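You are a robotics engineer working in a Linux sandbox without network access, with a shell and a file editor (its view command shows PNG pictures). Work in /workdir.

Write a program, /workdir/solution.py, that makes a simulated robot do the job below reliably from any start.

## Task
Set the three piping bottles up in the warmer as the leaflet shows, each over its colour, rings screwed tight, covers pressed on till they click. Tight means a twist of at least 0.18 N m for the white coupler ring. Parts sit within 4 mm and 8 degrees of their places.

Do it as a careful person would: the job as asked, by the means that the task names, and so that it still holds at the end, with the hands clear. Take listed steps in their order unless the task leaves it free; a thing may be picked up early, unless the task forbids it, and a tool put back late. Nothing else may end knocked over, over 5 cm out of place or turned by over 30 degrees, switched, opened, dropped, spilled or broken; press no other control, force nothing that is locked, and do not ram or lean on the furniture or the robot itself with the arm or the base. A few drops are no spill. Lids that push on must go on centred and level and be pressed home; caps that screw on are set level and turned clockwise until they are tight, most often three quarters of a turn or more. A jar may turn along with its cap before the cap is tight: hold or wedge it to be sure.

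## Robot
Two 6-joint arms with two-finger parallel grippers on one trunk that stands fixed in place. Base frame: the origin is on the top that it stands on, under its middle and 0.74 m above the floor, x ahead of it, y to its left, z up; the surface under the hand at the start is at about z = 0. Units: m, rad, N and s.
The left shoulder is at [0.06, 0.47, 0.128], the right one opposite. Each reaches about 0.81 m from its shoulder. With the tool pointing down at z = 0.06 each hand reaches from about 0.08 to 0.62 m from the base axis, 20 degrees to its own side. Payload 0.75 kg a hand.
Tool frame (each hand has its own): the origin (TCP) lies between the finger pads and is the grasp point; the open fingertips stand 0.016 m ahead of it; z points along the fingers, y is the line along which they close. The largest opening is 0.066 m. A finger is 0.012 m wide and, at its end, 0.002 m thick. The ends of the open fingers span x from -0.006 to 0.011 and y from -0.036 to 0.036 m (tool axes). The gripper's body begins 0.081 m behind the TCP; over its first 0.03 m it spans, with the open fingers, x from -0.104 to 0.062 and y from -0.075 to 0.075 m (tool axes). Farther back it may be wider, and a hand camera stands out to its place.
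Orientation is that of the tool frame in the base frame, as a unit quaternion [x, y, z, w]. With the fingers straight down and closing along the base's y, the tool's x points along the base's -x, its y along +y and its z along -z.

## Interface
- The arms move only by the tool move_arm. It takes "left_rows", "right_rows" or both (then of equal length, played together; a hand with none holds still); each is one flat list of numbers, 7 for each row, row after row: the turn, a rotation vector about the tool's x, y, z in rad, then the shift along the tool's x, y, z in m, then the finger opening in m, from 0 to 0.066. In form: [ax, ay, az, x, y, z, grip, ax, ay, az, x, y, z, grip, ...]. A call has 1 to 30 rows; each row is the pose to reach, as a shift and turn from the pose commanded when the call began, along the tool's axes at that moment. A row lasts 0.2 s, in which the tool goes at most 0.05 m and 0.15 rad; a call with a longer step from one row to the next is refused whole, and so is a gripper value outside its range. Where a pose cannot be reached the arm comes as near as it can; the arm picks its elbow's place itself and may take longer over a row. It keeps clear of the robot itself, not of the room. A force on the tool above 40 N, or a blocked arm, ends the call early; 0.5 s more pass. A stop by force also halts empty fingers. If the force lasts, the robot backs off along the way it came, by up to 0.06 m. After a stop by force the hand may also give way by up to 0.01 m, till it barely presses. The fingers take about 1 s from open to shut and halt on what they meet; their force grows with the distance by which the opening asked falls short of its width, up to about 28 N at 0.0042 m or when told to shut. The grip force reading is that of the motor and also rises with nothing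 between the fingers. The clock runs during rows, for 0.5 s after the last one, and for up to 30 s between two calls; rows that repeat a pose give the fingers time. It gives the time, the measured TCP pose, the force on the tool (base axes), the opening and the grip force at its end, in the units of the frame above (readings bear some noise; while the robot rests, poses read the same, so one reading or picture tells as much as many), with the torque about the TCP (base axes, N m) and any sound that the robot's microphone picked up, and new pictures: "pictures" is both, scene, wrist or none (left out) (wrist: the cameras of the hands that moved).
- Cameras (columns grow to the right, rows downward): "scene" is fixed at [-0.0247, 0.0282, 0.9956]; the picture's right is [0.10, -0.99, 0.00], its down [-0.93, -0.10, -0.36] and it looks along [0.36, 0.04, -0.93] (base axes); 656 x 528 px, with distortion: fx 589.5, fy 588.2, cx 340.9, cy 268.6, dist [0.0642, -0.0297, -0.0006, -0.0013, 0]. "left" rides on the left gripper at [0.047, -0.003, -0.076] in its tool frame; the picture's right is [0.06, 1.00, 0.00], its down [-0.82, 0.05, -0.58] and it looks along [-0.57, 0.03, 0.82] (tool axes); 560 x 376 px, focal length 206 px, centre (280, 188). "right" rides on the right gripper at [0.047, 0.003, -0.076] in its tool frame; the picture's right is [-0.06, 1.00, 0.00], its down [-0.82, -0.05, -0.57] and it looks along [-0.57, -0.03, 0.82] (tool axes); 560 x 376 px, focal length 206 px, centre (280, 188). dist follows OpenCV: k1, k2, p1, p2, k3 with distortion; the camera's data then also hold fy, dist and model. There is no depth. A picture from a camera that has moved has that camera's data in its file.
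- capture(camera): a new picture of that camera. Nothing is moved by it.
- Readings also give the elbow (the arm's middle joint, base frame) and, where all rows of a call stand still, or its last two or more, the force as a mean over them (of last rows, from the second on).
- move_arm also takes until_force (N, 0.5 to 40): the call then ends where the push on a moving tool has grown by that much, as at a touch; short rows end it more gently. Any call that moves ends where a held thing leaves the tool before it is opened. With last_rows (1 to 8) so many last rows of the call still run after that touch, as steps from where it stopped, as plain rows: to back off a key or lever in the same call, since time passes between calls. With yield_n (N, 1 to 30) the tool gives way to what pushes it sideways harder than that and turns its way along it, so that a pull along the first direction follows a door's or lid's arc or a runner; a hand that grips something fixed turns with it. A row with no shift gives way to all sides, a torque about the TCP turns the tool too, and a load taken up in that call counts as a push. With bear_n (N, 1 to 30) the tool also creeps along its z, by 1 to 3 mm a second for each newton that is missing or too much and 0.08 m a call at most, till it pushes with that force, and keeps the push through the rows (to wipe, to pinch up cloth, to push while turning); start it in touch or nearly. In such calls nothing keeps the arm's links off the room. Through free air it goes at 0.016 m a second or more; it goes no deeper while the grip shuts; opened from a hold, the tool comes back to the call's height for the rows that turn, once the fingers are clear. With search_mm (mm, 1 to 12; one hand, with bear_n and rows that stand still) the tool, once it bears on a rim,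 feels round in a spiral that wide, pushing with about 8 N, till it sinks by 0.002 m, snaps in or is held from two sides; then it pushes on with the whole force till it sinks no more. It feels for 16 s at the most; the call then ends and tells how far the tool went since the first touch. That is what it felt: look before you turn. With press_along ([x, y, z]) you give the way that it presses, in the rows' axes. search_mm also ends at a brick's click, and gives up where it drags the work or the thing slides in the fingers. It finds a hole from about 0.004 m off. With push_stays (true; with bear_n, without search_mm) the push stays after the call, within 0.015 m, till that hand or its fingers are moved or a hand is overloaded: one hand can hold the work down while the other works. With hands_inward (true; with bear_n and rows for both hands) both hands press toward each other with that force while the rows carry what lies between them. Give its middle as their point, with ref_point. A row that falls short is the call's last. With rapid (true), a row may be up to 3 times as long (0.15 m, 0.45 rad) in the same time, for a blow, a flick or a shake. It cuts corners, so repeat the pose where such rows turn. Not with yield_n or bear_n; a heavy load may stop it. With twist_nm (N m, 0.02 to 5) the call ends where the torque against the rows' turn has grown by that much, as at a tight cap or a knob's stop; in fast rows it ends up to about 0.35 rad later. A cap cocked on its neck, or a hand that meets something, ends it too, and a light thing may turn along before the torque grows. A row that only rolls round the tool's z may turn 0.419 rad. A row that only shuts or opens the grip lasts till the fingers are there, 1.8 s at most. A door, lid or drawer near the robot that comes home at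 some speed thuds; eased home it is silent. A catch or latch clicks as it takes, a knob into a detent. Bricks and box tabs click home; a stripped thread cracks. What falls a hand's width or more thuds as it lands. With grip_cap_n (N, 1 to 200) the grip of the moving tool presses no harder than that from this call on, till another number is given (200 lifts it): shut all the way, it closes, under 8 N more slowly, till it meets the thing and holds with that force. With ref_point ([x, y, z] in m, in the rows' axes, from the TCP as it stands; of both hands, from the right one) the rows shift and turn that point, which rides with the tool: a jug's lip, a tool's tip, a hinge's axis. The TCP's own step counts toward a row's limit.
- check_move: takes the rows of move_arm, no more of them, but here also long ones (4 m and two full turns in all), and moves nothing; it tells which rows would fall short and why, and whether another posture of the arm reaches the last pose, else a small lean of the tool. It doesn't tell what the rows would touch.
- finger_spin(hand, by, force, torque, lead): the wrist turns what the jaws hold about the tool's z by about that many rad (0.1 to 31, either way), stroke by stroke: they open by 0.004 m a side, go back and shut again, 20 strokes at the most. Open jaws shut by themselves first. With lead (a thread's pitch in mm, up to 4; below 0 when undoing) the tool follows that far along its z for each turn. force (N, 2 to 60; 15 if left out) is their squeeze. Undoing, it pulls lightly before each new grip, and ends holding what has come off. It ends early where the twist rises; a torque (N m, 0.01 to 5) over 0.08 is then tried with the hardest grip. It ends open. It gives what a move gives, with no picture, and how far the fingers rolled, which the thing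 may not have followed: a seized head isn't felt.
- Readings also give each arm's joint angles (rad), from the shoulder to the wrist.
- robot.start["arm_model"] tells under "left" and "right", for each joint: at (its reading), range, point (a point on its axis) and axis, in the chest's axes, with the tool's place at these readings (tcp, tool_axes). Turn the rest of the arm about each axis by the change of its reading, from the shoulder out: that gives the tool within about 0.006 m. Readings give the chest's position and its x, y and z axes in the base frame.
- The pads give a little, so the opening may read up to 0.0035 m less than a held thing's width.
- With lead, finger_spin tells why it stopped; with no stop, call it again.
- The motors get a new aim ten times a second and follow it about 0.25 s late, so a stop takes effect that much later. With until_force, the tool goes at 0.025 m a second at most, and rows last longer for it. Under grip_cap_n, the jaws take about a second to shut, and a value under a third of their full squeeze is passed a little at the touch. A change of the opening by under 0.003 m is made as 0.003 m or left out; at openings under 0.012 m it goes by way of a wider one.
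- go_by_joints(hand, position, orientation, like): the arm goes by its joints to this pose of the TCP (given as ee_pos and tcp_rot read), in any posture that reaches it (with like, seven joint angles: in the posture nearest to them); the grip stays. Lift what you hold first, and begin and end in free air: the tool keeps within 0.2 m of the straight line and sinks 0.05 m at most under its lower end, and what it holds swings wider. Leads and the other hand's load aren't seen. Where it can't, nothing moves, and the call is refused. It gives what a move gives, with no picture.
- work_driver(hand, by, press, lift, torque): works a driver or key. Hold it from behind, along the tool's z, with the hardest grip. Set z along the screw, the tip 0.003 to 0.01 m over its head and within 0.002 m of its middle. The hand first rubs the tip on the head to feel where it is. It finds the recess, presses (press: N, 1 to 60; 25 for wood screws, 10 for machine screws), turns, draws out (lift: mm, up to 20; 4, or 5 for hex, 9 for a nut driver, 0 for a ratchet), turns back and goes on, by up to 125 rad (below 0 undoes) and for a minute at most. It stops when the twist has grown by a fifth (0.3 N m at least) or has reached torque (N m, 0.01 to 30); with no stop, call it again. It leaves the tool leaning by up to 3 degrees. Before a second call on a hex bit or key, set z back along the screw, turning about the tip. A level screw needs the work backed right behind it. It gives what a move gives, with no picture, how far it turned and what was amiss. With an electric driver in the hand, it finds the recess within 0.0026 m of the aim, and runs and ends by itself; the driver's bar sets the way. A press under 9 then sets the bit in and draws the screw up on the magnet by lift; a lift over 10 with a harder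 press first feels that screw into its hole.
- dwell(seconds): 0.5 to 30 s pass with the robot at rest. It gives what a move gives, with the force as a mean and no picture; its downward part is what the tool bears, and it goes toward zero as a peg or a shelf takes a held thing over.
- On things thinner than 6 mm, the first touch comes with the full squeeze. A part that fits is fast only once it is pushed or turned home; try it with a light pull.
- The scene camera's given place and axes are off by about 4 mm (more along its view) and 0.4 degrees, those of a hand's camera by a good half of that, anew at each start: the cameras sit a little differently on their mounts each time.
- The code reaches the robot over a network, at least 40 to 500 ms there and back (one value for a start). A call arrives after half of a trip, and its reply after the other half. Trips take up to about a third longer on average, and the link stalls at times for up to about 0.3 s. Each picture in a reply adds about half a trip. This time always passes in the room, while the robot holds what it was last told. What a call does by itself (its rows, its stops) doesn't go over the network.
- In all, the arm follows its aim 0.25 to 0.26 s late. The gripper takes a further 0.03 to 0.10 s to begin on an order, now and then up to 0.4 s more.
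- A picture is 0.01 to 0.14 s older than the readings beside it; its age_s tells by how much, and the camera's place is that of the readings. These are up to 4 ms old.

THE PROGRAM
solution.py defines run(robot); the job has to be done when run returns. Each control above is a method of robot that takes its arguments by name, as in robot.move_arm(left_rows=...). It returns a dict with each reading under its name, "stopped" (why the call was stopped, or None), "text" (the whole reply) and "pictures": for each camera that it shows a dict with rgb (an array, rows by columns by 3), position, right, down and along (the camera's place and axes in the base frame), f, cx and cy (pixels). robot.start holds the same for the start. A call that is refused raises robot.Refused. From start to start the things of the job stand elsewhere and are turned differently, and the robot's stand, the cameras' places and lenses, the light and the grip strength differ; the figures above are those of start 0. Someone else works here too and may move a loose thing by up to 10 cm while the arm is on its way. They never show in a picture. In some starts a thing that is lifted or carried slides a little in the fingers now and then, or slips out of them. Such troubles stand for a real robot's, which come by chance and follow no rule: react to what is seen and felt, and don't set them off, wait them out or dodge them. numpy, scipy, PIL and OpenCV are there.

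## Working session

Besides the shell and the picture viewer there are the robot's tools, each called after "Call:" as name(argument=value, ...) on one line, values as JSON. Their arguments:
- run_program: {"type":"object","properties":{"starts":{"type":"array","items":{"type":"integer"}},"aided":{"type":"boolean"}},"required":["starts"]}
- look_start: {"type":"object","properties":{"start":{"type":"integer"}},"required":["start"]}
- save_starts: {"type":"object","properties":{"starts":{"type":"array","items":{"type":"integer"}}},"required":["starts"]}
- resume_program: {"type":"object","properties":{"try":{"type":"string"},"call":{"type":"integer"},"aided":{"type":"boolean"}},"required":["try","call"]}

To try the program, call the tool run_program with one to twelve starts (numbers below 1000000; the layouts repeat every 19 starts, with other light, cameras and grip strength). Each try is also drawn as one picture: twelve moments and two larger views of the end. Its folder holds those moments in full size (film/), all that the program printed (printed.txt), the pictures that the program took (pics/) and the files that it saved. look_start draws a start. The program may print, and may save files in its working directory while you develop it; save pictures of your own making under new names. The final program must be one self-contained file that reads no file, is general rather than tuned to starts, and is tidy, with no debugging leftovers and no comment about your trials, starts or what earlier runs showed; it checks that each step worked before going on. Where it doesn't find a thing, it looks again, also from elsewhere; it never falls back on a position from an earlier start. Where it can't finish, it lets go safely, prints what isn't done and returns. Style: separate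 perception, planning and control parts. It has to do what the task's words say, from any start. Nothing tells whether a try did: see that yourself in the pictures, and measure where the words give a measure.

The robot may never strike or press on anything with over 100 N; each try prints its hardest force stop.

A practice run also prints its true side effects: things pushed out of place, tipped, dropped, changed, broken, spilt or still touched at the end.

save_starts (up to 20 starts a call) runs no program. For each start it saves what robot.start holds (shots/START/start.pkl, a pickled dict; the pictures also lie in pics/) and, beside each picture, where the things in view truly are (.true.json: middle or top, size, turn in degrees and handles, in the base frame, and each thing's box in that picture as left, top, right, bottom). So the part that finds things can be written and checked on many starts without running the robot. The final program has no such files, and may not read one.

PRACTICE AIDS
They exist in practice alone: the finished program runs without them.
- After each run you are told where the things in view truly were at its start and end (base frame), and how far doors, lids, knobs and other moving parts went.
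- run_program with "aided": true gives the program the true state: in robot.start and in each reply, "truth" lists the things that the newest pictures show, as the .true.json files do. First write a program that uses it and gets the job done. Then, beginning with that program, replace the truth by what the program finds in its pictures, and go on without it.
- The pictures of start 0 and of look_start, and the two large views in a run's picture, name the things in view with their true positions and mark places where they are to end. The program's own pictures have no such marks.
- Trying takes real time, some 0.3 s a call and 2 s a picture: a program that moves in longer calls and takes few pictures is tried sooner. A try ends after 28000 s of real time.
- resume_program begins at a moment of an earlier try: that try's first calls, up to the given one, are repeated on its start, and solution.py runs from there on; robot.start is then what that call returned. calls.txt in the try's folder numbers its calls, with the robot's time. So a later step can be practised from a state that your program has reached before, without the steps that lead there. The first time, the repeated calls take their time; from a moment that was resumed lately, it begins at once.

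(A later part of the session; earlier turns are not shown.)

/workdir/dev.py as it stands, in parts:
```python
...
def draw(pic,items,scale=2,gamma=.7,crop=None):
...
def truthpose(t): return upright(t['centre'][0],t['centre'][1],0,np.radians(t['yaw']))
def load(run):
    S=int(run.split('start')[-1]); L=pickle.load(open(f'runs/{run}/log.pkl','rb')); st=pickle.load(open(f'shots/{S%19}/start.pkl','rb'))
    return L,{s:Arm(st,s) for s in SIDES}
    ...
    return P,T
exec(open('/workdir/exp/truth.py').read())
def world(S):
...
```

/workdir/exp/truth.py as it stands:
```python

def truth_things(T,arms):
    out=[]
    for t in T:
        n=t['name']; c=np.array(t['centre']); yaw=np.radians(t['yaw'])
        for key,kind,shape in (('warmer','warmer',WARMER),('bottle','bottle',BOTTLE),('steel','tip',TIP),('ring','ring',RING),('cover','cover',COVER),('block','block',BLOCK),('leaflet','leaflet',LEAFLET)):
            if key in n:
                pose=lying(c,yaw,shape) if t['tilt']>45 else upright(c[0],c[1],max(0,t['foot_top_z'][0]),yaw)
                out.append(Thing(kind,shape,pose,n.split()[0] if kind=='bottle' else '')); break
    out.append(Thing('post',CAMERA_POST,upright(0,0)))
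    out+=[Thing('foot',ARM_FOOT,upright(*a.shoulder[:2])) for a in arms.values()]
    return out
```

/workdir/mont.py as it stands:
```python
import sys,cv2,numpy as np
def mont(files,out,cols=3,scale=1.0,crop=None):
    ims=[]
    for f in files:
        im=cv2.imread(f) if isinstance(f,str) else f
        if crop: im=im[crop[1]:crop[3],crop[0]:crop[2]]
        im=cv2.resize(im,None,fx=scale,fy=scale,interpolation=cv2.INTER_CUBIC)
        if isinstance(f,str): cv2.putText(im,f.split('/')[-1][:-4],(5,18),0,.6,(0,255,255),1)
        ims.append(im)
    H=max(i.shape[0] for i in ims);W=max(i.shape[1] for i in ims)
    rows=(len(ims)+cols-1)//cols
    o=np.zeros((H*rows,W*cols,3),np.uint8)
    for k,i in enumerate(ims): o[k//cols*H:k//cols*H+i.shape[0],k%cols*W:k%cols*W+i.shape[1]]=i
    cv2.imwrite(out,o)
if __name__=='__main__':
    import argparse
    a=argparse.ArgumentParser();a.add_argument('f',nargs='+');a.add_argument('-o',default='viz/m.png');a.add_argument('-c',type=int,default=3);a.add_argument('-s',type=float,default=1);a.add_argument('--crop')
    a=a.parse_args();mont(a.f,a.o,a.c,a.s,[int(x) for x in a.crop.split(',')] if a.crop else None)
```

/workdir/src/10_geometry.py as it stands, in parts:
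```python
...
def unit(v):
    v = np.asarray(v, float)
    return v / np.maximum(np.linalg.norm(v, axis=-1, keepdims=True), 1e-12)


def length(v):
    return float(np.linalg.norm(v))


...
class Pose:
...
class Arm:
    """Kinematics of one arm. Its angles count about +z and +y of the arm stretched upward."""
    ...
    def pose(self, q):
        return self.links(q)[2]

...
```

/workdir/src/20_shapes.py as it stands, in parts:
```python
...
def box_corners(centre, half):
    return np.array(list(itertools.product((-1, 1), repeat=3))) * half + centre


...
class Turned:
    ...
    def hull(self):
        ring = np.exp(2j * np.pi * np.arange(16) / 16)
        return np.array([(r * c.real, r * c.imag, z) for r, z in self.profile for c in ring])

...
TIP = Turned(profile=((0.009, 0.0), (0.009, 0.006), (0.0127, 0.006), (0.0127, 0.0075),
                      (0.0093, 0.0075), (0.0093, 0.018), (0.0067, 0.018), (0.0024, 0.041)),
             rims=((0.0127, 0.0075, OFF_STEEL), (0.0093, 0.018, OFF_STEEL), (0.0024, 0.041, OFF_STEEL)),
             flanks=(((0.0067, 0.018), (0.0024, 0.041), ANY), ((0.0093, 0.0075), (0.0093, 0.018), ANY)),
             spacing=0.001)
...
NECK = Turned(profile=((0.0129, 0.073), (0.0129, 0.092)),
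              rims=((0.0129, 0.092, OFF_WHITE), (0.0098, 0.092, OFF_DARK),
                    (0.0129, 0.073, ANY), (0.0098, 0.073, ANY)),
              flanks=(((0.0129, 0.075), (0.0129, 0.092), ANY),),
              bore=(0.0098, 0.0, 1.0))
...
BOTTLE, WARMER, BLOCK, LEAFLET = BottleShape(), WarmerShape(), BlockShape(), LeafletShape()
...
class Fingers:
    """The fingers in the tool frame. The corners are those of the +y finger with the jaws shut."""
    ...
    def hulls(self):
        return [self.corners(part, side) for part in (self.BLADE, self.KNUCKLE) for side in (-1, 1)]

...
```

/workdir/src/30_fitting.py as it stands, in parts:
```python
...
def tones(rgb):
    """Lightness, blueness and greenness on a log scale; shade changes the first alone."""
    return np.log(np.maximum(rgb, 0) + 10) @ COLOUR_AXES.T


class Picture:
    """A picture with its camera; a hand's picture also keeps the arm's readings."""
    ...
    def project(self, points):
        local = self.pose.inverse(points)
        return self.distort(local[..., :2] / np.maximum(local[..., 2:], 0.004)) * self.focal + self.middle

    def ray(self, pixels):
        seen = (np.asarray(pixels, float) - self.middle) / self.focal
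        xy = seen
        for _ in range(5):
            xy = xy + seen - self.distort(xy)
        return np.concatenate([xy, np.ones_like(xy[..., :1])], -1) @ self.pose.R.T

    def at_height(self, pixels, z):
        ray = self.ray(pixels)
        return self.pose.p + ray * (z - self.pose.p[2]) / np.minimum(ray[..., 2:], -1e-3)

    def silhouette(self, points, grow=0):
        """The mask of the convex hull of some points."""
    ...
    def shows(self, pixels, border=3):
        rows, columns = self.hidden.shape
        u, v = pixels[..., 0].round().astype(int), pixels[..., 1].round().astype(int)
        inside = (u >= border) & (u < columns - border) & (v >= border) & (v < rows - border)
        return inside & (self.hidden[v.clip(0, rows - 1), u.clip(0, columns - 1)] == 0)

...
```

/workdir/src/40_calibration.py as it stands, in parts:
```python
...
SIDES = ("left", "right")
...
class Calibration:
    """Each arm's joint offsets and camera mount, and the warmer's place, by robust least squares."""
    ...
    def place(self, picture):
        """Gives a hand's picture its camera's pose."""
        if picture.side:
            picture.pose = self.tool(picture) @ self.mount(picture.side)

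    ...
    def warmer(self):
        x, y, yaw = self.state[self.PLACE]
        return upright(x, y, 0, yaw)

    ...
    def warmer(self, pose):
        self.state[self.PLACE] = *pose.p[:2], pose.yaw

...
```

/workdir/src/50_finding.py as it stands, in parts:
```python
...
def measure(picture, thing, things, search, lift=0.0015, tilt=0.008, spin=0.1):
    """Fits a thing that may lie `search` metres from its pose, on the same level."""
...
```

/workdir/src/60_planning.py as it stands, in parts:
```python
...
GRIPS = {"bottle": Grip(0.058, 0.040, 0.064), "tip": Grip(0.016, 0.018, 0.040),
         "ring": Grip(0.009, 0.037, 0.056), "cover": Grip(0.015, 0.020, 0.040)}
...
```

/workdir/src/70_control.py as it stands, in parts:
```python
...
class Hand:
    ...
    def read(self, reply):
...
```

Call:
run_program(starts=[19,20,21,22,25,27,28,30,31,32,35,37], aided=true)

```text
start 19: the program ran to its end; ended at 71 s after 26 calls; force stops 0; side effects: none; picture: runs/016_start19/film.png
truly, at the start (base frame, m): melt warmer middle [0.434, 0.107, 0.023], turned -104.0 degrees; orange piping bottle middle [0.215, 0.224, 0.046], turned -149.0 degrees; steel piping tip middle [0.234, 0.095, 0.021], turned 19.0 degrees; green piping bottle middle [0.316, 0.331, 0.046], turned -113.0 degrees; steel piping tip middle [0.332, 0.15, 0.021], turned 105.0 degrees; purple piping bottle middle [0.421, 0.425, 0.046], turned 165.0 degrees; steel piping tip middle [0.439, -0.136, 0.021], turned 95.0 degrees; white coupler ring middle [0.314, 0.018, 0.008], turned -108.0 degrees; black tip cover middle [0.142, 0.153, 0.01], turned -17.0 degrees; white coupler ring middle [0.388, -0.27, 0.008], turned 155.0 degrees; black tip cover middle [0.268, -0.194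, 0.01], turned -66.0 degrees; white coupler ring middle [0.128, -0.001, 0.008], turned -109.0 degrees; black tip cover middle [0.083, -0.109, 0.01], turned -78.0 degrees; nozzle block middle [0.36, -0.11, 0.007], turned -90.0 degrees; leaflet middle [0.637, 0.181, 0.133], turned -95.0 degrees
truly, at the end (base frame, m): melt warmer middle [0.434, 0.107, 0.023], turned -104.0 degrees; orange piping bottle middle [0.215, 0.224, 0.046], turned -149.0 degrees; steel piping tip middle [0.234, 0.095, 0.021], turned 19.0 degrees; green piping bottle middle [0.316, 0.331, 0.046], turned -113.0 degrees; steel piping tip middle [0.332, 0.15, 0.021], turned 105.0 degrees; purple piping bottle middle [0.421, 0.425, 0.046], turned 165.0 degrees; steel piping tip middle [0.439, -0.136, 0.021], turned 95.0 degrees; white coupler ring middle [0.314, 0.018, 0.008], turned -108.0 degrees; black tip cover middle [0.142, 0.153, 0.01], turned -17.0 degrees; white coupler ring middle [0.388, -0.27, 0.008], turned 155.0 degrees; black tip cover middle [0.268, -0.194, 0.01], turned -66.0 degrees; white coupler ring middle [0.128, -0.001, 0.008], turned -109.0 degrees; black tip cover middle [0.083, -0.109, 0.01], turned -78.0 degrees
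9 7 [4, 7, 1, 3, 15, 3, 20, 7, 3, 4, 6, 7, 4, 10, 3, 11, 2, 11, 5, 5]

start 20: the program ran to its end; ended at 78 s after 26 calls; force stops 0; side effects: none; picture: runs/016_start20/film.png
truly, at the start (base frame, m): melt warmer middle [0.339, 0.139, 0.023], turned -137.0 degrees; orange piping bottle middle [0.287, 0.364, 0.046], turned 109.0 degrees; steel piping tip middle [0.328, -0.078, 0.021], turned 69.0 degrees; green piping bottle middle [0.527, 0.315, 0.046], turned 63.0 degrees; steel piping tip middle [0.184, 0.03, 0.021], turned 151.0 degrees; purple piping bottle middle [0.135, 0.161, 0.046], turned 125.0 degrees; steel piping tip middle [0.478, -0.235, 0.021], turned 107.0 degrees; white coupler ring middle [0.242, -0.043, 0.008], turned -56.0 degrees; black tip cover middle [0.147, -0.064, 0.01], turned -48.0 degrees; white coupler ring middle [0.282, -0.179, 0.008], turned 64.0 degrees; black tip cover middle [0.467, -0.157, 0.01], turned 162.0 degrees; white coupler ring middle [0.408, -0.344, 0.008], turned 168.0 degrees; black tip cover middle [0.275, -0.25, 0.01], turned -142.0 degrees; nozzle block middle [0.41, -0.16, 0.007], turned -90.0 degrees; leaflet middle [0.626, -0.006, 0.133], turned -93.0 degrees
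truly, at the end (base frame, m): melt warmer middle [0.339, 0.139, 0.023], turned -137.0 degrees; orange piping bottle middle [0.287, 0.364, 0.046], turned 109.0 degrees; steel piping tip middle [0.328, -0.078, 0.021], turned 69.0 degrees; green piping bottle middle [0.527, 0.315, 0.046], turned 63.0 degrees; steel piping tip middle [0.184, 0.03, 0.021], turned 151.0 degrees; purple piping bottle middle [0.135, 0.161, 0.046], turned 125.0 degrees; steel piping tip middle [0.478, -0.235, 0.021], turned 107.0 degrees; white coupler ring middle [0.242, -0.043, 0.008], turned -56.0 degrees; black tip cover middle [0.147, -0.064, 0.01], turned -48.0 degrees; white coupler ring middle [0.282, -0.179, 0.008], turned 64.0 degrees; black tip cover middle [0.467, -0.157, 0.01], turned 162.0 degrees; white coupler ring middle [0.408, -0.344, 0.008], turned 168.0 degrees; black tip cover middle [0.275, -0.25, 0.01], turned -142.0 degrees
8 8 [2, 4, 0, 1, 6, 13, 7, 9, 3, 2, 7, 17, 12, 16, 10, 6, 4, 14, 7, 3]

start 21: the program ran to its end; ended at 66 s after 26 calls; force stops 0; side effects: none; picture: runs/016_start21/film.png
truly, at the start (base frame, m): melt warmer middle [0.234, 0.254, 0.023], turned 97.0 degrees; orange piping bottle middle [0.449, 0.151, 0.046], turned -159.0 degrees; green piping bottle middle [0.344, 0.16, 0.046], turned -164.0 degrees; steel piping tip middle [0.217, 0.063, 0.021], turned 43.0 degrees; purple piping bottle middle [0.075, 0.176, 0.046], turned 111.0 degrees; steel piping tip middle [0.201, -0.08, 0.021], turned -113.0 degrees; white coupler ring middle [0.492, -0.258, 0.008], turned -41.0 degrees; black tip cover middle [0.309, -0.002, 0.01], turned 58.0 degrees; white coupler ring middle [0.215, -0.245, 0.008], turned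 -100.0 degrees; white coupler ring middle [0.111, -0.078, 0.008], turned -97.0 degrees; black tip cover middle [0.142, 0.012, 0.01], turned -42.0 degrees; nozzle block middle [0.36, -0.21, 0.007], turned -90.0 degrees; leaflet middle [0.625, 0.135, 0.133], turned -83.0 degrees
truly, at the end (base frame, m): melt warmer middle [0.234, 0.254, 0.023], turned 97.0 degrees; orange piping bottle middle [0.449, 0.151, 0.046], turned -159.0 degrees; steel piping tip middle [0.194, -0.422, 0.021], turned -116.0 degrees; green piping bottle middle [0.344, 0.16, 0.046], turned -164.0 degrees; steel piping tip middle [0.217, 0.063, 0.021], turned 43.0 degrees; purple piping bottle middle [0.075, 0.176, 0.046], turned 111.0 degrees; steel piping tip middle [0.201, -0.08, 0.021], turned -113.0 degrees; white coupler ring middle [0.492, -0.258, 0.008], turned -41.0 degrees; black tip cover middle [0.309, -0.002, 0.01], turned 58.0 degrees; white coupler ring middle [0.215, -0.245, 0.008], turned -100.0 degrees; black tip cover middle [0.206, -0.359, 0.01], turned -46.0 degrees; white coupler ring middle [0.111, -0.078, 0.008], turned -97.0 degrees; black tip cover middle [0.142, 0.012, 0.01], turned -42.0 degrees
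8 6 [3, 5, 1, 5, 2369, 4, 3, 6, 19, 12, 24, 12, 18, 5, 1, 3, 6, 3]

start 22: the program ran to its end; ended at 84 s after 26 calls; force stops 0; side effects: none; picture: runs/016_start22/film.png
truly, at the start (base frame, m): melt warmer middle [0.262, 0.115, 0.023], turned 162.0 degrees; orange piping bottle middle [0.358, 0.26, 0.046], turned 154.0 degrees; steel piping tip middle [0.288, -0.315, 0.021], turned -35.0 degrees; green piping bottle middle [0.342, -0.04, 0.046], turned -38.0 degrees; steel piping tip middle [0.516, -0.148, 0.021], turned -45.0 degrees; purple piping bottle middle [0.485, 0.087, 0.046], turned 91.0 degrees; steel piping tip middle [0.403, -0.081, 0.021], turned -6.0 degrees; white coupler ring middle [0.296, -0.246, 0.008], turned -116.0 degrees; black tip cover middle [0.222, -0.152, 0.01], turned -112.0 degrees; white coupler ring middle [0.219, -0.055, 0.008], turned -157.0 degrees; black tip cover middle [0.443, -0.01, 0.01], turned 172.0 degrees; white coupler ring middle [0.076, -0.079, 0.008], turned 68.0 degrees; black tip cover middle [0.32, -0.177, 0.01], turned 32.0 degrees; nozzle block middle [0.41, -0.21, 0.007], turned -90.0 degrees; leaflet middle [0.646, 0.14, 0.133], turned -98.0 degrees
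truly, at the end (base frame, m): melt warmer middle [0.262, 0.115, 0.023], turned 162.0 degrees; orange piping bottle middle [0.358, 0.26, 0.046], turned 154.0 degrees; steel piping tip middle [0.288, -0.315, 0.021], turned -35.0 degrees; green piping bottle middle [0.342, -0.04, 0.046], turned -38.0 degrees; steel piping tip middle [0.516, -0.148, 0.021], turned -45.0 degrees; purple piping bottle middle [0.485, 0.087, 0.046], turned 91.0 degrees; steel piping tip middle [0.403, -0.081, 0.021], turned -6.0 degrees; white coupler ring middle [0.296, -0.246, 0.008], turned -116.0 degrees; black tip cover middle [0.222, -0.152, 0.01], turned -112.0 degrees; white coupler ring middle [0.219, -0.055, 0.008], turned -157.0 degrees; black tip cover middle [0.443, -0.01, 0.01], turned 172.0 degrees; white coupler ring middle [0.076, -0.079, 0.008], turned 68.0 degrees; black tip cover middle [0.32, -0.177, 0.01], turned 32.0 degrees
8 8 [3, 7, 1, 2, 6, 11, 3, 4, 3, 2, 3, 13, 2, 12, 2, 7, 1, 1, 2, 15]

start 25: the program ran to its end; ended at 77 s after 26 calls; force stops 0; side effects: none; picture: runs/016_start25/film.png
truly, at the start (base frame, m): melt warmer middle [0.401, 0.149, 0.023], turned 173.0 degrees; orange piping bottle middle [0.259, 0.473, 0.046], turned 20.0 degrees; steel piping tip middle [0.252, -0.095, 0.021], turned 83.0 degrees; green piping bottle middle [0.234, 0.324, 0.046], turned 27.0 degrees; steel piping tip middle [0.22, 0.106, 0.021], turned 37.0 degrees; purple piping bottle middle [0.21, 0.188, 0.046], turned -37.0 degrees; steel piping tip middle [0.319, -0.367, 0.021], turned -129.0 degrees; white coupler ring middle [0.509, -0.141, 0.008], turned 65.0 degrees; black tip cover middle [0.219, 0.043, 0.01], turned 164.0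 degrees; white coupler ring middle [0.333, 0.018, 0.008], turned 121.0 degrees; black tip cover middle [0.334, -0.095, 0.01], turned -56.0 degrees; white coupler ring middle [0.17, -0.009, 0.008], turned -159.0 degrees; black tip cover middle [0.258, -0.289, 0.01], turned 36.0 degrees; nozzle block middle [0.41, -0.16, 0.007], turned -90.0 degrees; leaflet middle [0.713, 0.13, 0.133], turned -90.0 degrees
truly, at the end (base frame, m): melt warmer middle [0.401, 0.149, 0.023], turned 173.0 degrees; orange piping bottle middle [0.259, 0.473, 0.046], turned 20.0 degrees; steel piping tip middle [0.252, -0.095, 0.021], turned 83.0 degrees; green piping bottle middle [0.234, 0.324, 0.046], turned 27.0 degrees; steel piping tip middle [0.22, 0.106, 0.021], turned 37.0 degrees; purple piping bottle middle [0.21, 0.188, 0.046], turned -37.0 degrees; steel piping tip middle [0.319, -0.367, 0.021], turned -129.0 degrees; white coupler ring middle [0.509, -0.141, 0.008], turned 65.0 degrees; black tip cover middle [0.219, 0.043, 0.01], turned 164.0 degrees; white coupler ring middle [0.333, 0.018, 0.008], turned 121.0 degrees; black tip cover middle [0.334, -0.095, 0.01], turned -56.0 degrees; white coupler ring middle [0.17, -0.009, 0.008], turned -159.0 degrees; black tip cover middle [0.258, -0.289, 0.01], turned 36.0 degrees
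9 8 [4, 8, 1, 4, 7, 17, 3, 9, 6, 6, 5, 3, 3, 3, 14, 4, 6, 5, 6, 5, 8]

start 27: the program ran to its end; ended at 76 s after 26 calls; force stops 0; side effects: none; picture: runs/016_start27/film.png
truly, at the start (base frame, m): melt warmer middle [0.149, 0.151, 0.023], turned 159.0 degrees; orange piping bottle middle [0.216, 0.366, 0.046], turned 33.0 degrees; steel piping tip middle [0.194, -0.069, 0.021], turned 26.0 degrees; green piping bottle middle [0.027, 0.286, 0.046], turned -51.0 degrees; steel piping tip middle [0.335, 0.096, 0.021], turned -167.0 degrees; purple piping bottle middle [0.362, 0.037, 0.046], turned -127.0 degrees; steel piping tip middle [0.305, -0.072, 0.021], turned 148.0 degrees; white coupler ring middle [0.317, -0.377, 0.008], turned -23.0 degrees; black tip cover middle [0.399, -0.13, 0.01], turned 178.0 degrees; white coupler ring middle [0.169, -0.345, 0.008], turned -68.0 degrees; black tip cover middle [0.285, 0.032, 0.01], turned 146.0 degrees; white coupler ring middle [0.181, -0.261, 0.008], turned 151.0 degrees; black tip cover middle [0.171, -0.118, 0.01], turned -20.0 degrees; nozzle block middle [0.31, -0.21, 0.007], turned -90.0 degrees; leaflet middle [0.554, -0.06, 0.133], turned -93.0 degrees
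truly, at the end (base frame, m): melt warmer middle [0.149, 0.151, 0.023], turned 159.0 degrees; orange piping bottle middle [0.216, 0.366, 0.046], turned 33.0 degrees; steel piping tip middle [0.194, -0.069, 0.021], turned 26.0 degrees; green piping bottle middle [0.027, 0.286, 0.046], turned -51.0 degrees; steel piping tip middle [0.335, 0.096, 0.021], turned -167.0 degrees; purple piping bottle middle [0.362, 0.037, 0.046], turned -127.0 degrees; steel piping tip middle [0.305, -0.072, 0.021], turned 148.0 degrees; white coupler ring middle [0.317, -0.377, 0.008], turned -23.0 degrees; black tip cover middle [0.399, -0.13, 0.01], turned 178.0 degrees; white coupler ring middle [0.169, -0.345, 0.008], turned -68.0 degrees; black tip cover middle [0.285, 0.032, 0.01], turned 146.0 degrees; white coupler ring middle [0.181, -0.261, 0.008], turned 151.0 degrees; black tip cover middle [0.171, -0.118, 0.01], turned -20.0 degrees
8 7 [1, 2, 1, 2, 23, 3, 6, 1, 1, 2, 4, 43, 2, 14, 3, 1, 1, 2, 3]

start 28: the program ran to its end; ended at 78 s after 26 calls; force stops 0; side effects: none; picture: runs/016_start28/film.png
truly, at the start (base frame, m): melt warmer middle [0.225, 0.015, 0.023], turned 4.0 degrees; orange piping bottle middle [0.327, 0.478, 0.046], turned -23.0 degrees; steel piping tip middle [0.357, 0.16, 0.021], turned -148.0 degrees; green piping bottle middle [0.177, 0.197, 0.046], turned 79.0 degrees; steel piping tip middle [0.261, -0.296, 0.021], turned 109.0 degrees; purple piping bottle middle [0.167, 0.306, 0.046], turned -94.0 degrees; steel piping tip middle [0.347, -0.252, 0.021], turned -97.0 degrees; white coupler ring middle [0.242, 0.137, 0.008], turned 125.0 degrees; black tip cover middle [0.31, -0.145, 0.01], turned 24.0 degrees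; white coupler ring middle [0.44, 0.017, 0.008], turned 91.0 degrees; black tip cover middle [0.235, -0.154, 0.01], turned -154.0 degrees; white coupler ring middle [0.183, -0.102, 0.008], turned 173.0 degrees; black tip cover middle [0.143, -0.156, 0.01], turned 3.0 degrees; nozzle block middle [0.41, -0.16, 0.007], turned -90.0 degrees; leaflet middle [0.593, -0.032, 0.133], turned -86.0 degrees
truly, at the end (base frame, m): melt warmer middle [0.225, 0.015, 0.023], turned 4.0 degrees; orange piping bottle middle [0.327, 0.478, 0.046], turned -23.0 degrees; steel piping tip middle [0.357, 0.16, 0.021], turned -148.0 degrees; green piping bottle middle [0.177, 0.197, 0.046], turned 79.0 degrees; steel piping tip middle [0.261, -0.296, 0.021], turned 109.0 degrees; purple piping bottle middle [0.167, 0.306, 0.046], turned -94.0 degrees; steel piping tip middle [0.347, -0.252, 0.021], turned -97.0 degrees; white coupler ring middle [0.242, 0.137, 0.008], turned 125.0 degrees; black tip cover middle [0.31, -0.145, 0.01], turned 24.0 degrees; white coupler ring middle [0.44, 0.017, 0.008], turned 91.0 degrees; black tip cover middle [0.235, -0.154, 0.01], turned -154.0 degrees; white coupler ring middle [0.183, -0.102, 0.008], turned 173.0 degrees; black tip cover middle [0.143, -0.156, 0.01], turned 3.0 degrees
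8 8 [4, 8, 2, 5, 2, 12, 7, 9, 10, 5, 5, 11, 5, 29, 4, 2, 5, 5, 24, 7]

start 30: the program ran to its end; ended at 71 s after 26 calls; force stops 0; side effects: none; picture: runs/016_start30/film.png
truly, at the start (base frame, m): melt warmer middle [0.315, 0.093, 0.023], turned -91.0 degrees; orange piping bottle middle [0.455, 0.233, 0.046], turned -134.0 degrees; steel piping tip middle [0.343, 0.255, 0.021], turned 166.0 degrees; green piping bottle middle [0.368, 0.383, 0.046], turned -164.0 degrees; steel piping tip middle [0.508, -0.243, 0.021], turned -68.0 degrees; purple piping bottle middle [0.183, 0.103, 0.046], turned 167.0 degrees; steel piping tip middle [0.248, -0.212, 0.021], turned 81.0 degrees; white coupler ring middle [0.417, 0.055, 0.008], turned -77.0 degrees; black tip cover middle [0.208, -0.15, 0.01], turned 164.0 degrees; white coupler ring middle [0.5, -0.169, 0.008], turned 124.0 degrees; black tip cover middle [0.204, 0.04, 0.01], turned -100.0 degrees; white coupler ring middle [0.249, -0.3, 0.008], turned 86.0 degrees; black tip cover middle [0.302, -0.101, 0.01], turned 25.0 degrees; nozzle block middle [0.41, -0.16, 0.007], turned -90.0 degrees; leaflet middle [0.642, 0.223, 0.133], turned -101.0 degrees
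truly, at the end (base frame, m): melt warmer middle [0.315, 0.093, 0.023], turned -91.0 degrees; orange piping bottle middle [0.455, 0.233, 0.046], turned -134.0 degrees; steel piping tip middle [0.343, 0.255, 0.021], turned 166.0 degrees; green piping bottle middle [0.368, 0.383, 0.046], turned -164.0 degrees; steel piping tip middle [0.508, -0.243, 0.021], turned -68.0 degrees; purple piping bottle middle [0.183, 0.103, 0.046], turned 167.0 degrees; steel piping tip middle [0.248, -0.212, 0.021], turned 81.0 degrees; white coupler ring middle [0.417, 0.055, 0.008], turned -77.0 degrees; black tip cover middle [0.208, -0.15, 0.01], turned 164.0 degrees; white coupler ring middle [0.5, -0.169, 0.008], turned 124.0 degrees; black tip cover middle [0.204, 0.04, 0.01], turned -100.0 degrees; white coupler ring middle [0.249, -0.3, 0.008], turned 86.0 degrees; black tip cover middle [0.302, -0.101, 0.01], turned 25.0 degrees
8 6 [4, 6, 2, 361, 4, 6, 4, 2, 2, 3, 6, 4, 4, 1, 5, 4, 3, 10]

start 31: the program ran to its end; ended at 80 s after 26 calls; force stops 0; side effects: none; picture: runs/016_start31/film.png
truly, at the start (base frame, m): melt warmer middle [0.217, 0.243, 0.023], turned 23.0 degrees; orange piping bottle middle [0.242, 0.481, 0.046], turned 34.0 degrees; steel piping tip middle [0.15, 0.092, 0.021], turned 176.0 degrees; green piping bottle middle [0.406, 0.22, 0.046], turned -91.0 degrees; steel piping tip middle [0.085, -0.218, 0.021], turned 99.0 degrees; purple piping bottle middle [0.316, 0.43, 0.046], turned -5.0 degrees; steel piping tip middle [0.133, -0.252, 0.021], turned -161.0 degrees; white coupler ring middle [0.127, -0.073, 0.008], turned 170.0 degrees; black tip cover middle [0.246, -0.06, 0.01], turned -172.0 degrees; white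 coupler ring middle [0.442, -0.313, 0.008], turned 55.0 degrees; black tip cover middle [0.264, 0.024, 0.01], turned -153.0 degrees; white coupler ring middle [0.447, -0.134, 0.008], turned 53.0 degrees; black tip cover middle [0.319, 0.023, 0.01], turned 147.0 degrees; nozzle block middle [0.36, -0.21, 0.007], turned -90.0 degrees; leaflet middle [0.61, 0.141, 0.133], turned -101.0 degrees
truly, at the end (base frame, m): melt warmer middle [0.217, 0.243, 0.023], turned 23.0 degrees; orange piping bottle middle [0.242, 0.481, 0.046], turned 34.0 degrees; steel piping tip middle [0.15, 0.092, 0.021], turned 176.0 degrees; green piping bottle middle [0.406, 0.22, 0.046], turned -91.0 degrees; steel piping tip middle [0.085, -0.218, 0.021], turned 99.0 degrees; purple piping bottle middle [0.316, 0.43, 0.046], turned -5.0 degrees; steel piping tip middle [0.133, -0.252, 0.021], turned -161.0 degrees; white coupler ring middle [0.127, -0.073, 0.008], turned 170.0 degrees; black tip cover middle [0.246, -0.06, 0.01], turned -172.0 degrees; white coupler ring middle [0.442, -0.313, 0.008], turned 55.0 degrees; black tip cover middle [0.264, 0.024, 0.01], turned -153.0 degrees; white coupler ring middle [0.447, -0.134, 0.008], turned 53.0 degrees; black tip cover middle [0.319, 0.023, 0.01], turned 147.0 degrees
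8 6 [4, 10, 3, 4, 3, 4, 10, 4, 5, 1, 10, 4, 5, 4, 10, 3, 2, 7]

start 32: the program ran to its end; ended at 69 s after 26 calls; force stops 0; side effects: none; picture: runs/016_start32/film.png
truly, at the start (base frame, m): melt warmer middle [0.309, 0.014, 0.023], turned -78.0 degrees; orange piping bottle middle [0.276, 0.198, 0.046], turned 163.0 degrees; steel piping tip middle [0.076, -0.192, 0.021], turned -118.0 degrees; green piping bottle middle [0.168, 0.252, 0.046], turned -100.0 degrees; steel piping tip middle [0.519, -0.245, 0.021], turned -29.0 degrees; purple piping bottle middle [0.386, 0.208, 0.046], turned -134.0 degrees; steel piping tip middle [0.224, -0.242, 0.021], turned -148.0 degrees; white coupler ring middle [0.215, -0.434, 0.008], turned 112.0 degrees; black tip cover middle [0.402, -0.111, 0.01], turned 80.0 degrees; white coupler ring middle [0.201, 0.061, 0.008], turned -152.0 degrees; black tip cover middle [0.304, -0.273, 0.01], turned -93.0 degrees; white coupler ring middle [0.528, -0.4, 0.008], turned 55.0 degrees; black tip cover middle [0.181, -0.119, 0.01], turned -130.0 degrees; nozzle block middle [0.41, -0.26, 0.007], turned -90.0 degrees; leaflet middle [0.654, 0.071, 0.133], turned -94.0 degrees
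truly, at the end (base frame, m): melt warmer middle [0.309, 0.014, 0.023], turned -78.0 degrees; orange piping bottle middle [0.276, 0.198, 0.046], turned 163.0 degrees; steel piping tip middle [0.076, -0.192, 0.021], turned -118.0 degrees; green piping bottle middle [0.168, 0.252, 0.046], turned -100.0 degrees; steel piping tip middle [0.519, -0.245, 0.021], turned -29.0 degrees; purple piping bottle middle [0.386, 0.208, 0.046], turned -134.0 degrees; steel piping tip middle [0.224, -0.242, 0.021], turned -148.0 degrees; white coupler ring middle [0.215, -0.434, 0.008], turned 112.0 degrees; black tip cover middle [0.402, -0.111, 0.01], turned 80.0 degrees; white coupler ring middle [0.201, 0.061, 0.008], turned -152.0 degrees; black tip cover middle [0.304, -0.273, 0.01], turned -93.0 degrees; white coupler ring middle [0.528, -0.4, 0.008], turned 55.0 degrees; black tip cover middle [0.181, -0.119, 0.01], turned -130.0 degrees
7 7 [3, 7, 2, 5, 5, 9, 44, 9, 21, 6, 21, 12, 10, 4, 10, 6, 1, 10]

start 35: the program ran to its end; ended at 70 s after 26 calls; force stops 0; side effects: none; picture: runs/016_start35/film.png
truly, at the start (base frame, m): melt warmer middle [0.402, 0.008, 0.023], turned 1.0 degrees; orange piping bottle middle [0.218, 0.226, 0.046], turned -108.0 degrees; steel piping tip middle [0.354, -0.344, 0.021], turned -175.0 degrees; green piping bottle middle [0.334, 0.348, 0.046], turned 155.0 degrees; steel piping tip middle [0.438, 0.177, 0.021], turned 105.0 degrees; purple piping bottle middle [0.335, 0.204, 0.046], turned -170.0 degrees; steel piping tip middle [0.35, -0.123, 0.021], turned -164.0 degrees; white coupler ring middle [0.273, 0.101, 0.008], turned -104.0 degrees; black tip cover middle [0.357, 0.085, 0.01], turned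 115.0 degrees; white coupler ring middle [0.197, -0.359, 0.008], turned -83.0 degrees; black tip cover middle [0.291, -0.252, 0.01], turned -106.0 degrees; white coupler ring middle [0.189, 0.018, 0.008], turned -159.0 degrees; black tip cover middle [0.21, -0.127, 0.01], turned 2.0 degrees; nozzle block middle [0.41, -0.16, 0.007], turned -90.0 degrees; leaflet middle [0.659, 0.016, 0.133], turned -87.0 degrees
truly, at the end (base frame, m): melt warmer middle [0.402, 0.008, 0.023], turned 1.0 degrees; orange piping bottle middle [0.218, 0.226, 0.046], turned -108.0 degrees; steel piping tip middle [0.354, -0.344, 0.021], turned -175.0 degrees; green piping bottle middle [0.334, 0.348, 0.046], turned 155.0 degrees; steel piping tip middle [0.438, 0.177, 0.021], turned 105.0 degrees; purple piping bottle middle [0.335, 0.204, 0.046], turned -170.0 degrees; steel piping tip middle [0.35, -0.123, 0.021], turned -164.0 degrees; white coupler ring middle [0.273, 0.101, 0.008], turned -104.0 degrees; black tip cover middle [0.357, 0.085, 0.01], turned 115.0 degrees; white coupler ring middle [0.197, -0.359, 0.008], turned -83.0 degrees; black tip cover middle [0.291, -0.252, 0.01], turned -106.0 degrees; white coupler ring middle [0.189, 0.018, 0.008], turned -159.0 degrees; black tip cover middle [0.21, -0.127, 0.01], turned 2.0 degrees
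7 8 [1, 2, 133, 30, 3, 3, 9, 3, 5, 5, 4, 1, 47, 4, 6, 4, 3, 11, 3]

start 37: the program ran to its end; ended at 77 s after 26 calls; force stops 0; side effects: none; picture: runs/016_start37/film.png
truly, at the start (base frame, m): melt warmer middle [0.325, 0.047, 0.023], turned -86.0 degrees; orange piping bottle middle [0.203, -0.019, 0.046], turned -144.0 degrees; steel piping tip middle [0.425, -0.06, 0.021], turned 16.0 degrees; green piping bottle middle [0.265, 0.294, 0.046], turned -35.0 degrees; steel piping tip middle [0.203, -0.287, 0.021], turned 119.0 degrees; purple piping bottle middle [0.304, 0.388, 0.046], turned 107.0 degrees; steel piping tip middle [0.091, -0.281, 0.021], turned -130.0 degrees; white coupler ring middle [0.173, 0.047, 0.008], turned 84.0 degrees; black tip cover middle [0.444, -0.414, 0.01], turned 24.0 degrees; white coupler ring middle [0.475, 0.046, 0.008], turned -133.0 degrees; black tip cover middle [0.219, -0.124, 0.01], turned 72.0 degrees; white coupler ring middle [0.477, -0.342, 0.008], turned -155.0 degrees; black tip cover middle [0.261, -0.311, 0.01], turned -75.0 degrees; nozzle block middle [0.41, -0.26, 0.007], turned -90.0 degrees; leaflet middle [0.671, 0.015, 0.133], turned -89.0 degrees
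truly, at the end (base frame, m): melt warmer middle [0.325, 0.047, 0.023], turned -86.0 degrees; orange piping bottle middle [0.203, -0.019, 0.046], turned -144.0 degrees; steel piping tip middle [0.425, -0.06, 0.021], turned 16.0 degrees; green piping bottle middle [0.265, 0.294, 0.046], turned -35.0 degrees; steel piping tip middle [0.203, -0.287, 0.021], turned 119.0 degrees; purple piping bottle middle [0.304, 0.388, 0.046], turned 107.0 degrees; steel piping tip middle [0.091, -0.281, 0.021], turned -130.0 degrees; white coupler ring middle [0.173, 0.047, 0.008], turned 84.0 degrees; black tip cover middle [0.444, -0.414, 0.01], turned 24.0 degrees; white coupler ring middle [0.475, 0.046, 0.008], turned -133.0 degrees; black tip cover middle [0.219, -0.124, 0.01], turned 72.0 degrees; white coupler ring middle [0.477, -0.342, 0.008], turned -155.0 degrees; black tip cover middle [0.261, -0.311, 0.01], turned -75.0 degrees
7 7 [4, 7, 2, 3, 2, 2, 5, 2, 1, 8, 7, 4, 5, 3, 7, 8, 5, 6]
```

```bash
cd /workdir
python3 - <<'E'
s=open('dev.py').read()
a=s.index('def load(run)'); b=s.index("exec(open('/workdir/exp/truth.py')")
s=s[:a]+'''def unpack(p): return {k:{**v,'rgb':cv2.imdecode(v['rgb'],1)} for k,v in p.items()}
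def records(run):
    f=open(f'runs/{run}/log.pkl','rb'); out=[]
    while True:
        try: out.append(pickle.load(f))
        except EOFError: return out
def load(run):
    S=int(run.split('start')[-1]); st=pickle.load(open(f'shots/{S%19}/start.pkl','rb')); L={}; e=None
    for r in records(run):
        if 'n' in r: e=L[r['n']]=r
        elif 'fit' in r and e is not None: e.setdefault('fits',[]).append(r['fit'])
        elif 'start' in r: st={**r['start'],'pictures':unpack(r['start']['pictures'])}; L['start']=st
        elif 'scene' in r: L.setdefault('scenes',[]).append(r)
        elif 'shot' in r and e is not None: e['rep']['pictures']=r['shot']
    return L,{s:Arm(st,s) for s in SIDES}
def pic_of(e,A,mask=True):
    s=e['side']; T=A[s].pose(e['q']); P=Picture(unpack(e['rep']['pictures'])[s],s,e['raw'],e['rep'][s+'_finger_gap']); P.pose=T@Pose(*e['mount'])
    if mask:
        for h in Fingers(P.gap).hulls(): P.hidden|=P.silhouette(T(h),3)
    return P,T
RUNS=[f'016_start{S}' for S in (19,20,21,22,25,27,28,30,31,32,35,37)]
def survey(run,final=True):
    L,A=load(run); cal=Calibration(L['start']); E=[e for k,e in L.items() if isinstance(k,int)]
    cal.state=(E[-1] if final else E[3])['state'].copy(); pics=[pic_of(e,A)[0] for e in E[2:] if e['rep']['pictures']]
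    for P in pics: cal.place(P)
    T={}
    for tr in [L['start']['truth'],L['scenes'][0]['truth']]+[e['rep'].get('truth',[]) for e in E]:
        for t in tr: T[t['name'],round(t['centre'][0]*20+.013),round(t['centre'][1]*20+.013)]=t
    U=[]
    for t in T.values():
        if not any(u['name']==t['name'] and length(np.subtract(u['centre'],t['centre']))<.01 for u in U): U.append(t)
    return cal,Picture(unpack(L['scenes'][0]['scene'])['scene']),pics,truth_things(U,A)
'''+s[b:]
open('dev.py','w').write(s)
E
cat > t_d0.py <<'E'
from dev import *
cal,scene,pics,T=survey(sys.argv[1])
mont([cv2.resize(draw(P,[],1,1),(480,322),interpolation=cv2.INTER_AREA) for P in pics[:12]],'viz/m.png',3)
for run in RUNS:
    cal,scene,pics,T=survey(run); print(run,len(T),(cal.warmer.p-T[0].pose.p)*1e3,end=' | ')
E
python3 t_d0.py 016_start27
```

```text
016_start19 18 [ 0.29 -2.33  0.  ] | 016_start20 18 [4.78 4.51 0.  ] | 016_start21 18 [-1.63 -1.87  0.  ] | 016_start22 18 [-6.25  2.48  0.  ] | 016_start25 18 [4.12 0.55 0.  ] | 016_start27 18 [-3.18 -0.53  0.  ] | 016_start28 18 [0.36 0.23 0.  ] | 016_start30 18 [-2.43 -2.4   0.  ] | 016_start31 18 [ 0.85 -1.19  0.  ] | 016_start32 18 [ 6.74 -7.82  0.  ] | 016_start35 18 [-8.45  3.37  0.  ] | 016_start37 18 [-8.04  1.71  0.  ] | 
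```

View /workdir/viz/m.png

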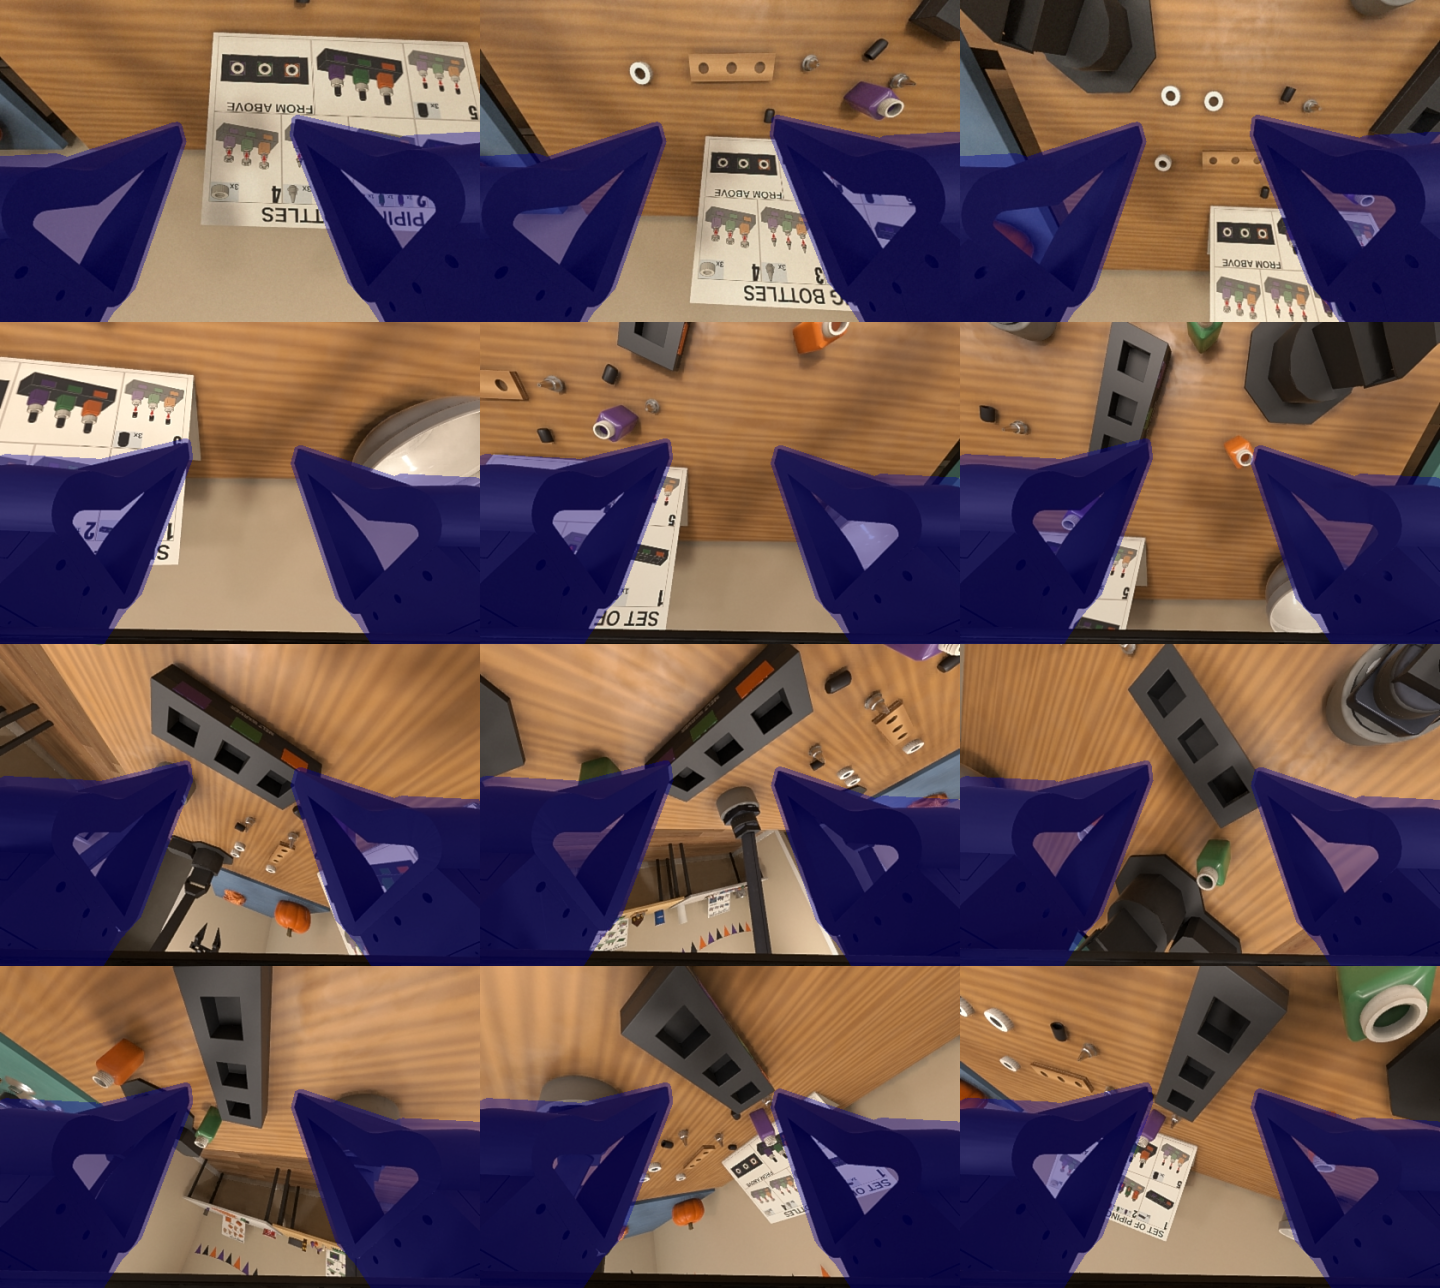

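```bash
cd /workdir; cat > t_d1.py <<'E'
from dev import *
def contrast(P):
    t=tones(P.smooth).astype(np.float32); small=cv2.resize(t,None,fx=.25,fy=.25,interpolation=cv2.INTER_AREA)
    h,w=small.shape[:2]; px=np.stack(np.meshgrid(np.arange(w),np.arange(h)),-1)*4+1.5
    g=P.at_height(px,0); on=(g[...,0]>.03)&(g[...,0]<.6)&(np.abs(g[...,1])<.55)&P.shows(px,0)&(P.ray(px)[...,2]<-.1)
    warm=on&(small[...,1]<np.percentile(small[on][:,1],60)); ref=np.broadcast_to(np.median(small[warm],0),small.shape); g0=ref[0,0]
    for sg,tol in ((20,.22),(6,.15)):
        d=small-ref; wt=(np.exp(-.5*((d[...,1]/tol)**2+(d[...,2]/.06)**2))*P.shows(px,0)).astype(np.float32)[...,None]
        ref=(cv2.GaussianBlur(small*wt,(0,0),sg)+.02*ref)/(cv2.GaussianBlur(wt,(0,0),sg)[...,None]+.02)
    return t-cv2.resize(ref.astype(np.float32),t.shape[1::-1]),g0
stats={}
for run in RUNS:
    cal,scene,pics,T=survey(run); G=[]
    for P in [scene]+pics:
        D,g0=contrast(P); G.append(g0)
        for t in T:
            if t.kind not in GRIPS: continue
            u=P.project(t.centre); s=P.focal[0]/length(t.centre-P.pose.p)
            if not P.shows(u,12) or s<400 or unit(t.centre-P.pose.p)[2]>-.5: continue
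            f=measure(P,t,T,.02,spin=.1 if t.kind in('bottle','cover') else .001)
            if f.score<.5: continue
            m=P.silhouette(f.pose(t.shape.hull if t.kind!='bottle' else box_corners(BOTTLE.centre,BOTTLE.half-.004))); m=cv2.erode(m,np.ones((3,3)))>0
            if t.kind=='tip': m=cv2.erode(P.silhouette(f.pose(TIP.hull[:96])),np.ones((3,3)))>0
            if t.kind=='bottle': m&=P.silhouette(f.pose(NECK.hull),1)==0
            if m.sum()>10: stats.setdefault(t.name,[]).append(np.r_[np.median(D[m],0),f.score])
    print(run,G[0],G[1],G[5])
for k,v in stats.items(): print(k,len(v),*[np.percentile(v,p,axis=0) for p in (2,50,98)])
cal,scene,pics,T=survey('016_start27'); out=[]
for P in (scene,pics[1],pics[7]):
    D,_=contrast(P); out+=[cv2.resize(np.repeat((128+D[...,k:k+1]*g).clip(0,255).astype(np.uint8),3,2),(500,350),interpolation=cv2.INTER_AREA) for k,g in enumerate((110,150,300))]
mont(out,'viz/m.png',3)
E
python3 t_d1.py
```

```text
016_start19 [ 4.72 -0.93  0.04] [ 4.69 -0.87  0.05] [ 4.69 -0.83  0.04]
016_start20 [ 4.6  -0.87  0.05] [ 4.53 -0.88  0.06] [ 4.5  -0.86  0.05]
016_start21 [ 4.7  -0.84  0.07] [ 4.55 -0.9   0.07] [ 4.63 -0.83  0.07]
016_start22 [ 4.68 -0.84  0.06] [ 4.55 -0.86  0.04] [ 4.64 -0.84  0.05]
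016_start25 [ 4.63 -0.82  0.05] [ 4.63 -0.85  0.06] [ 4.58 -0.81  0.04]
016_start27 [ 4.81 -0.86  0.07] [ 4.7  -0.82  0.07] [ 4.77 -0.81  0.06]
016_start28 [ 4.62 -0.91  0.05] [ 4.64 -1.    0.04] [ 4.63 -0.95  0.04]
016_start30 [ 4.53 -0.92  0.06] [ 4.59 -0.88  0.06] [ 4.72 -0.79  0.04]
016_start31 [ 4.74 -0.82  0.07] [ 4.84 -0.86  0.08] [ 4.87 -0.81  0.07]
016_start32 [ 4.59 -0.89  0.08] [ 4.77 -0.89  0.08] [ 4.62 -0.82  0.07]
016_start35 [ 4.63 -0.89  0.06] [ 4.65 -0.89  0.06] [ 4.67 -0.87  0.06]
016_start37 [ 4.63 -0.83  0.06] [ 4.63 -0.87  0.07] [ 4.76 -0.8   0.05]
orange bottle 63 [-0.69 -1.24  0.08  0.74] [-0.24 -0.93  0.14  0.83] [ 0.01 -0.68  0.19  0.95]
tip 174 [-0.25  0.24 -0.06  0.53] [-0.04  0.43 -0.04  0.65] [ 0.33  0.57 -0.01  0.82]
green bottle 60 [-0.63  0.23  0.27  0.66] [-0.24  0.54  0.31  0.8 ] [-0.01  0.7   0.34  0.87]
purple bottle 57 [-0.71  0.33 -0.49  0.74] [-0.26  0.66 -0.41  0.84] [ 0.    0.84 -0.32  0.92]
ring 203 [-0.08  0.34 -0.06  0.7 ] [ 0.56  0.57 -0.03  0.85] [0.77 0.7  0.   0.97]
cover 186 [-1.08  0.22 -0.08  0.73] [-0.74  0.45 -0.06  0.86] [-0.33  0.58 -0.03  0.97]
```

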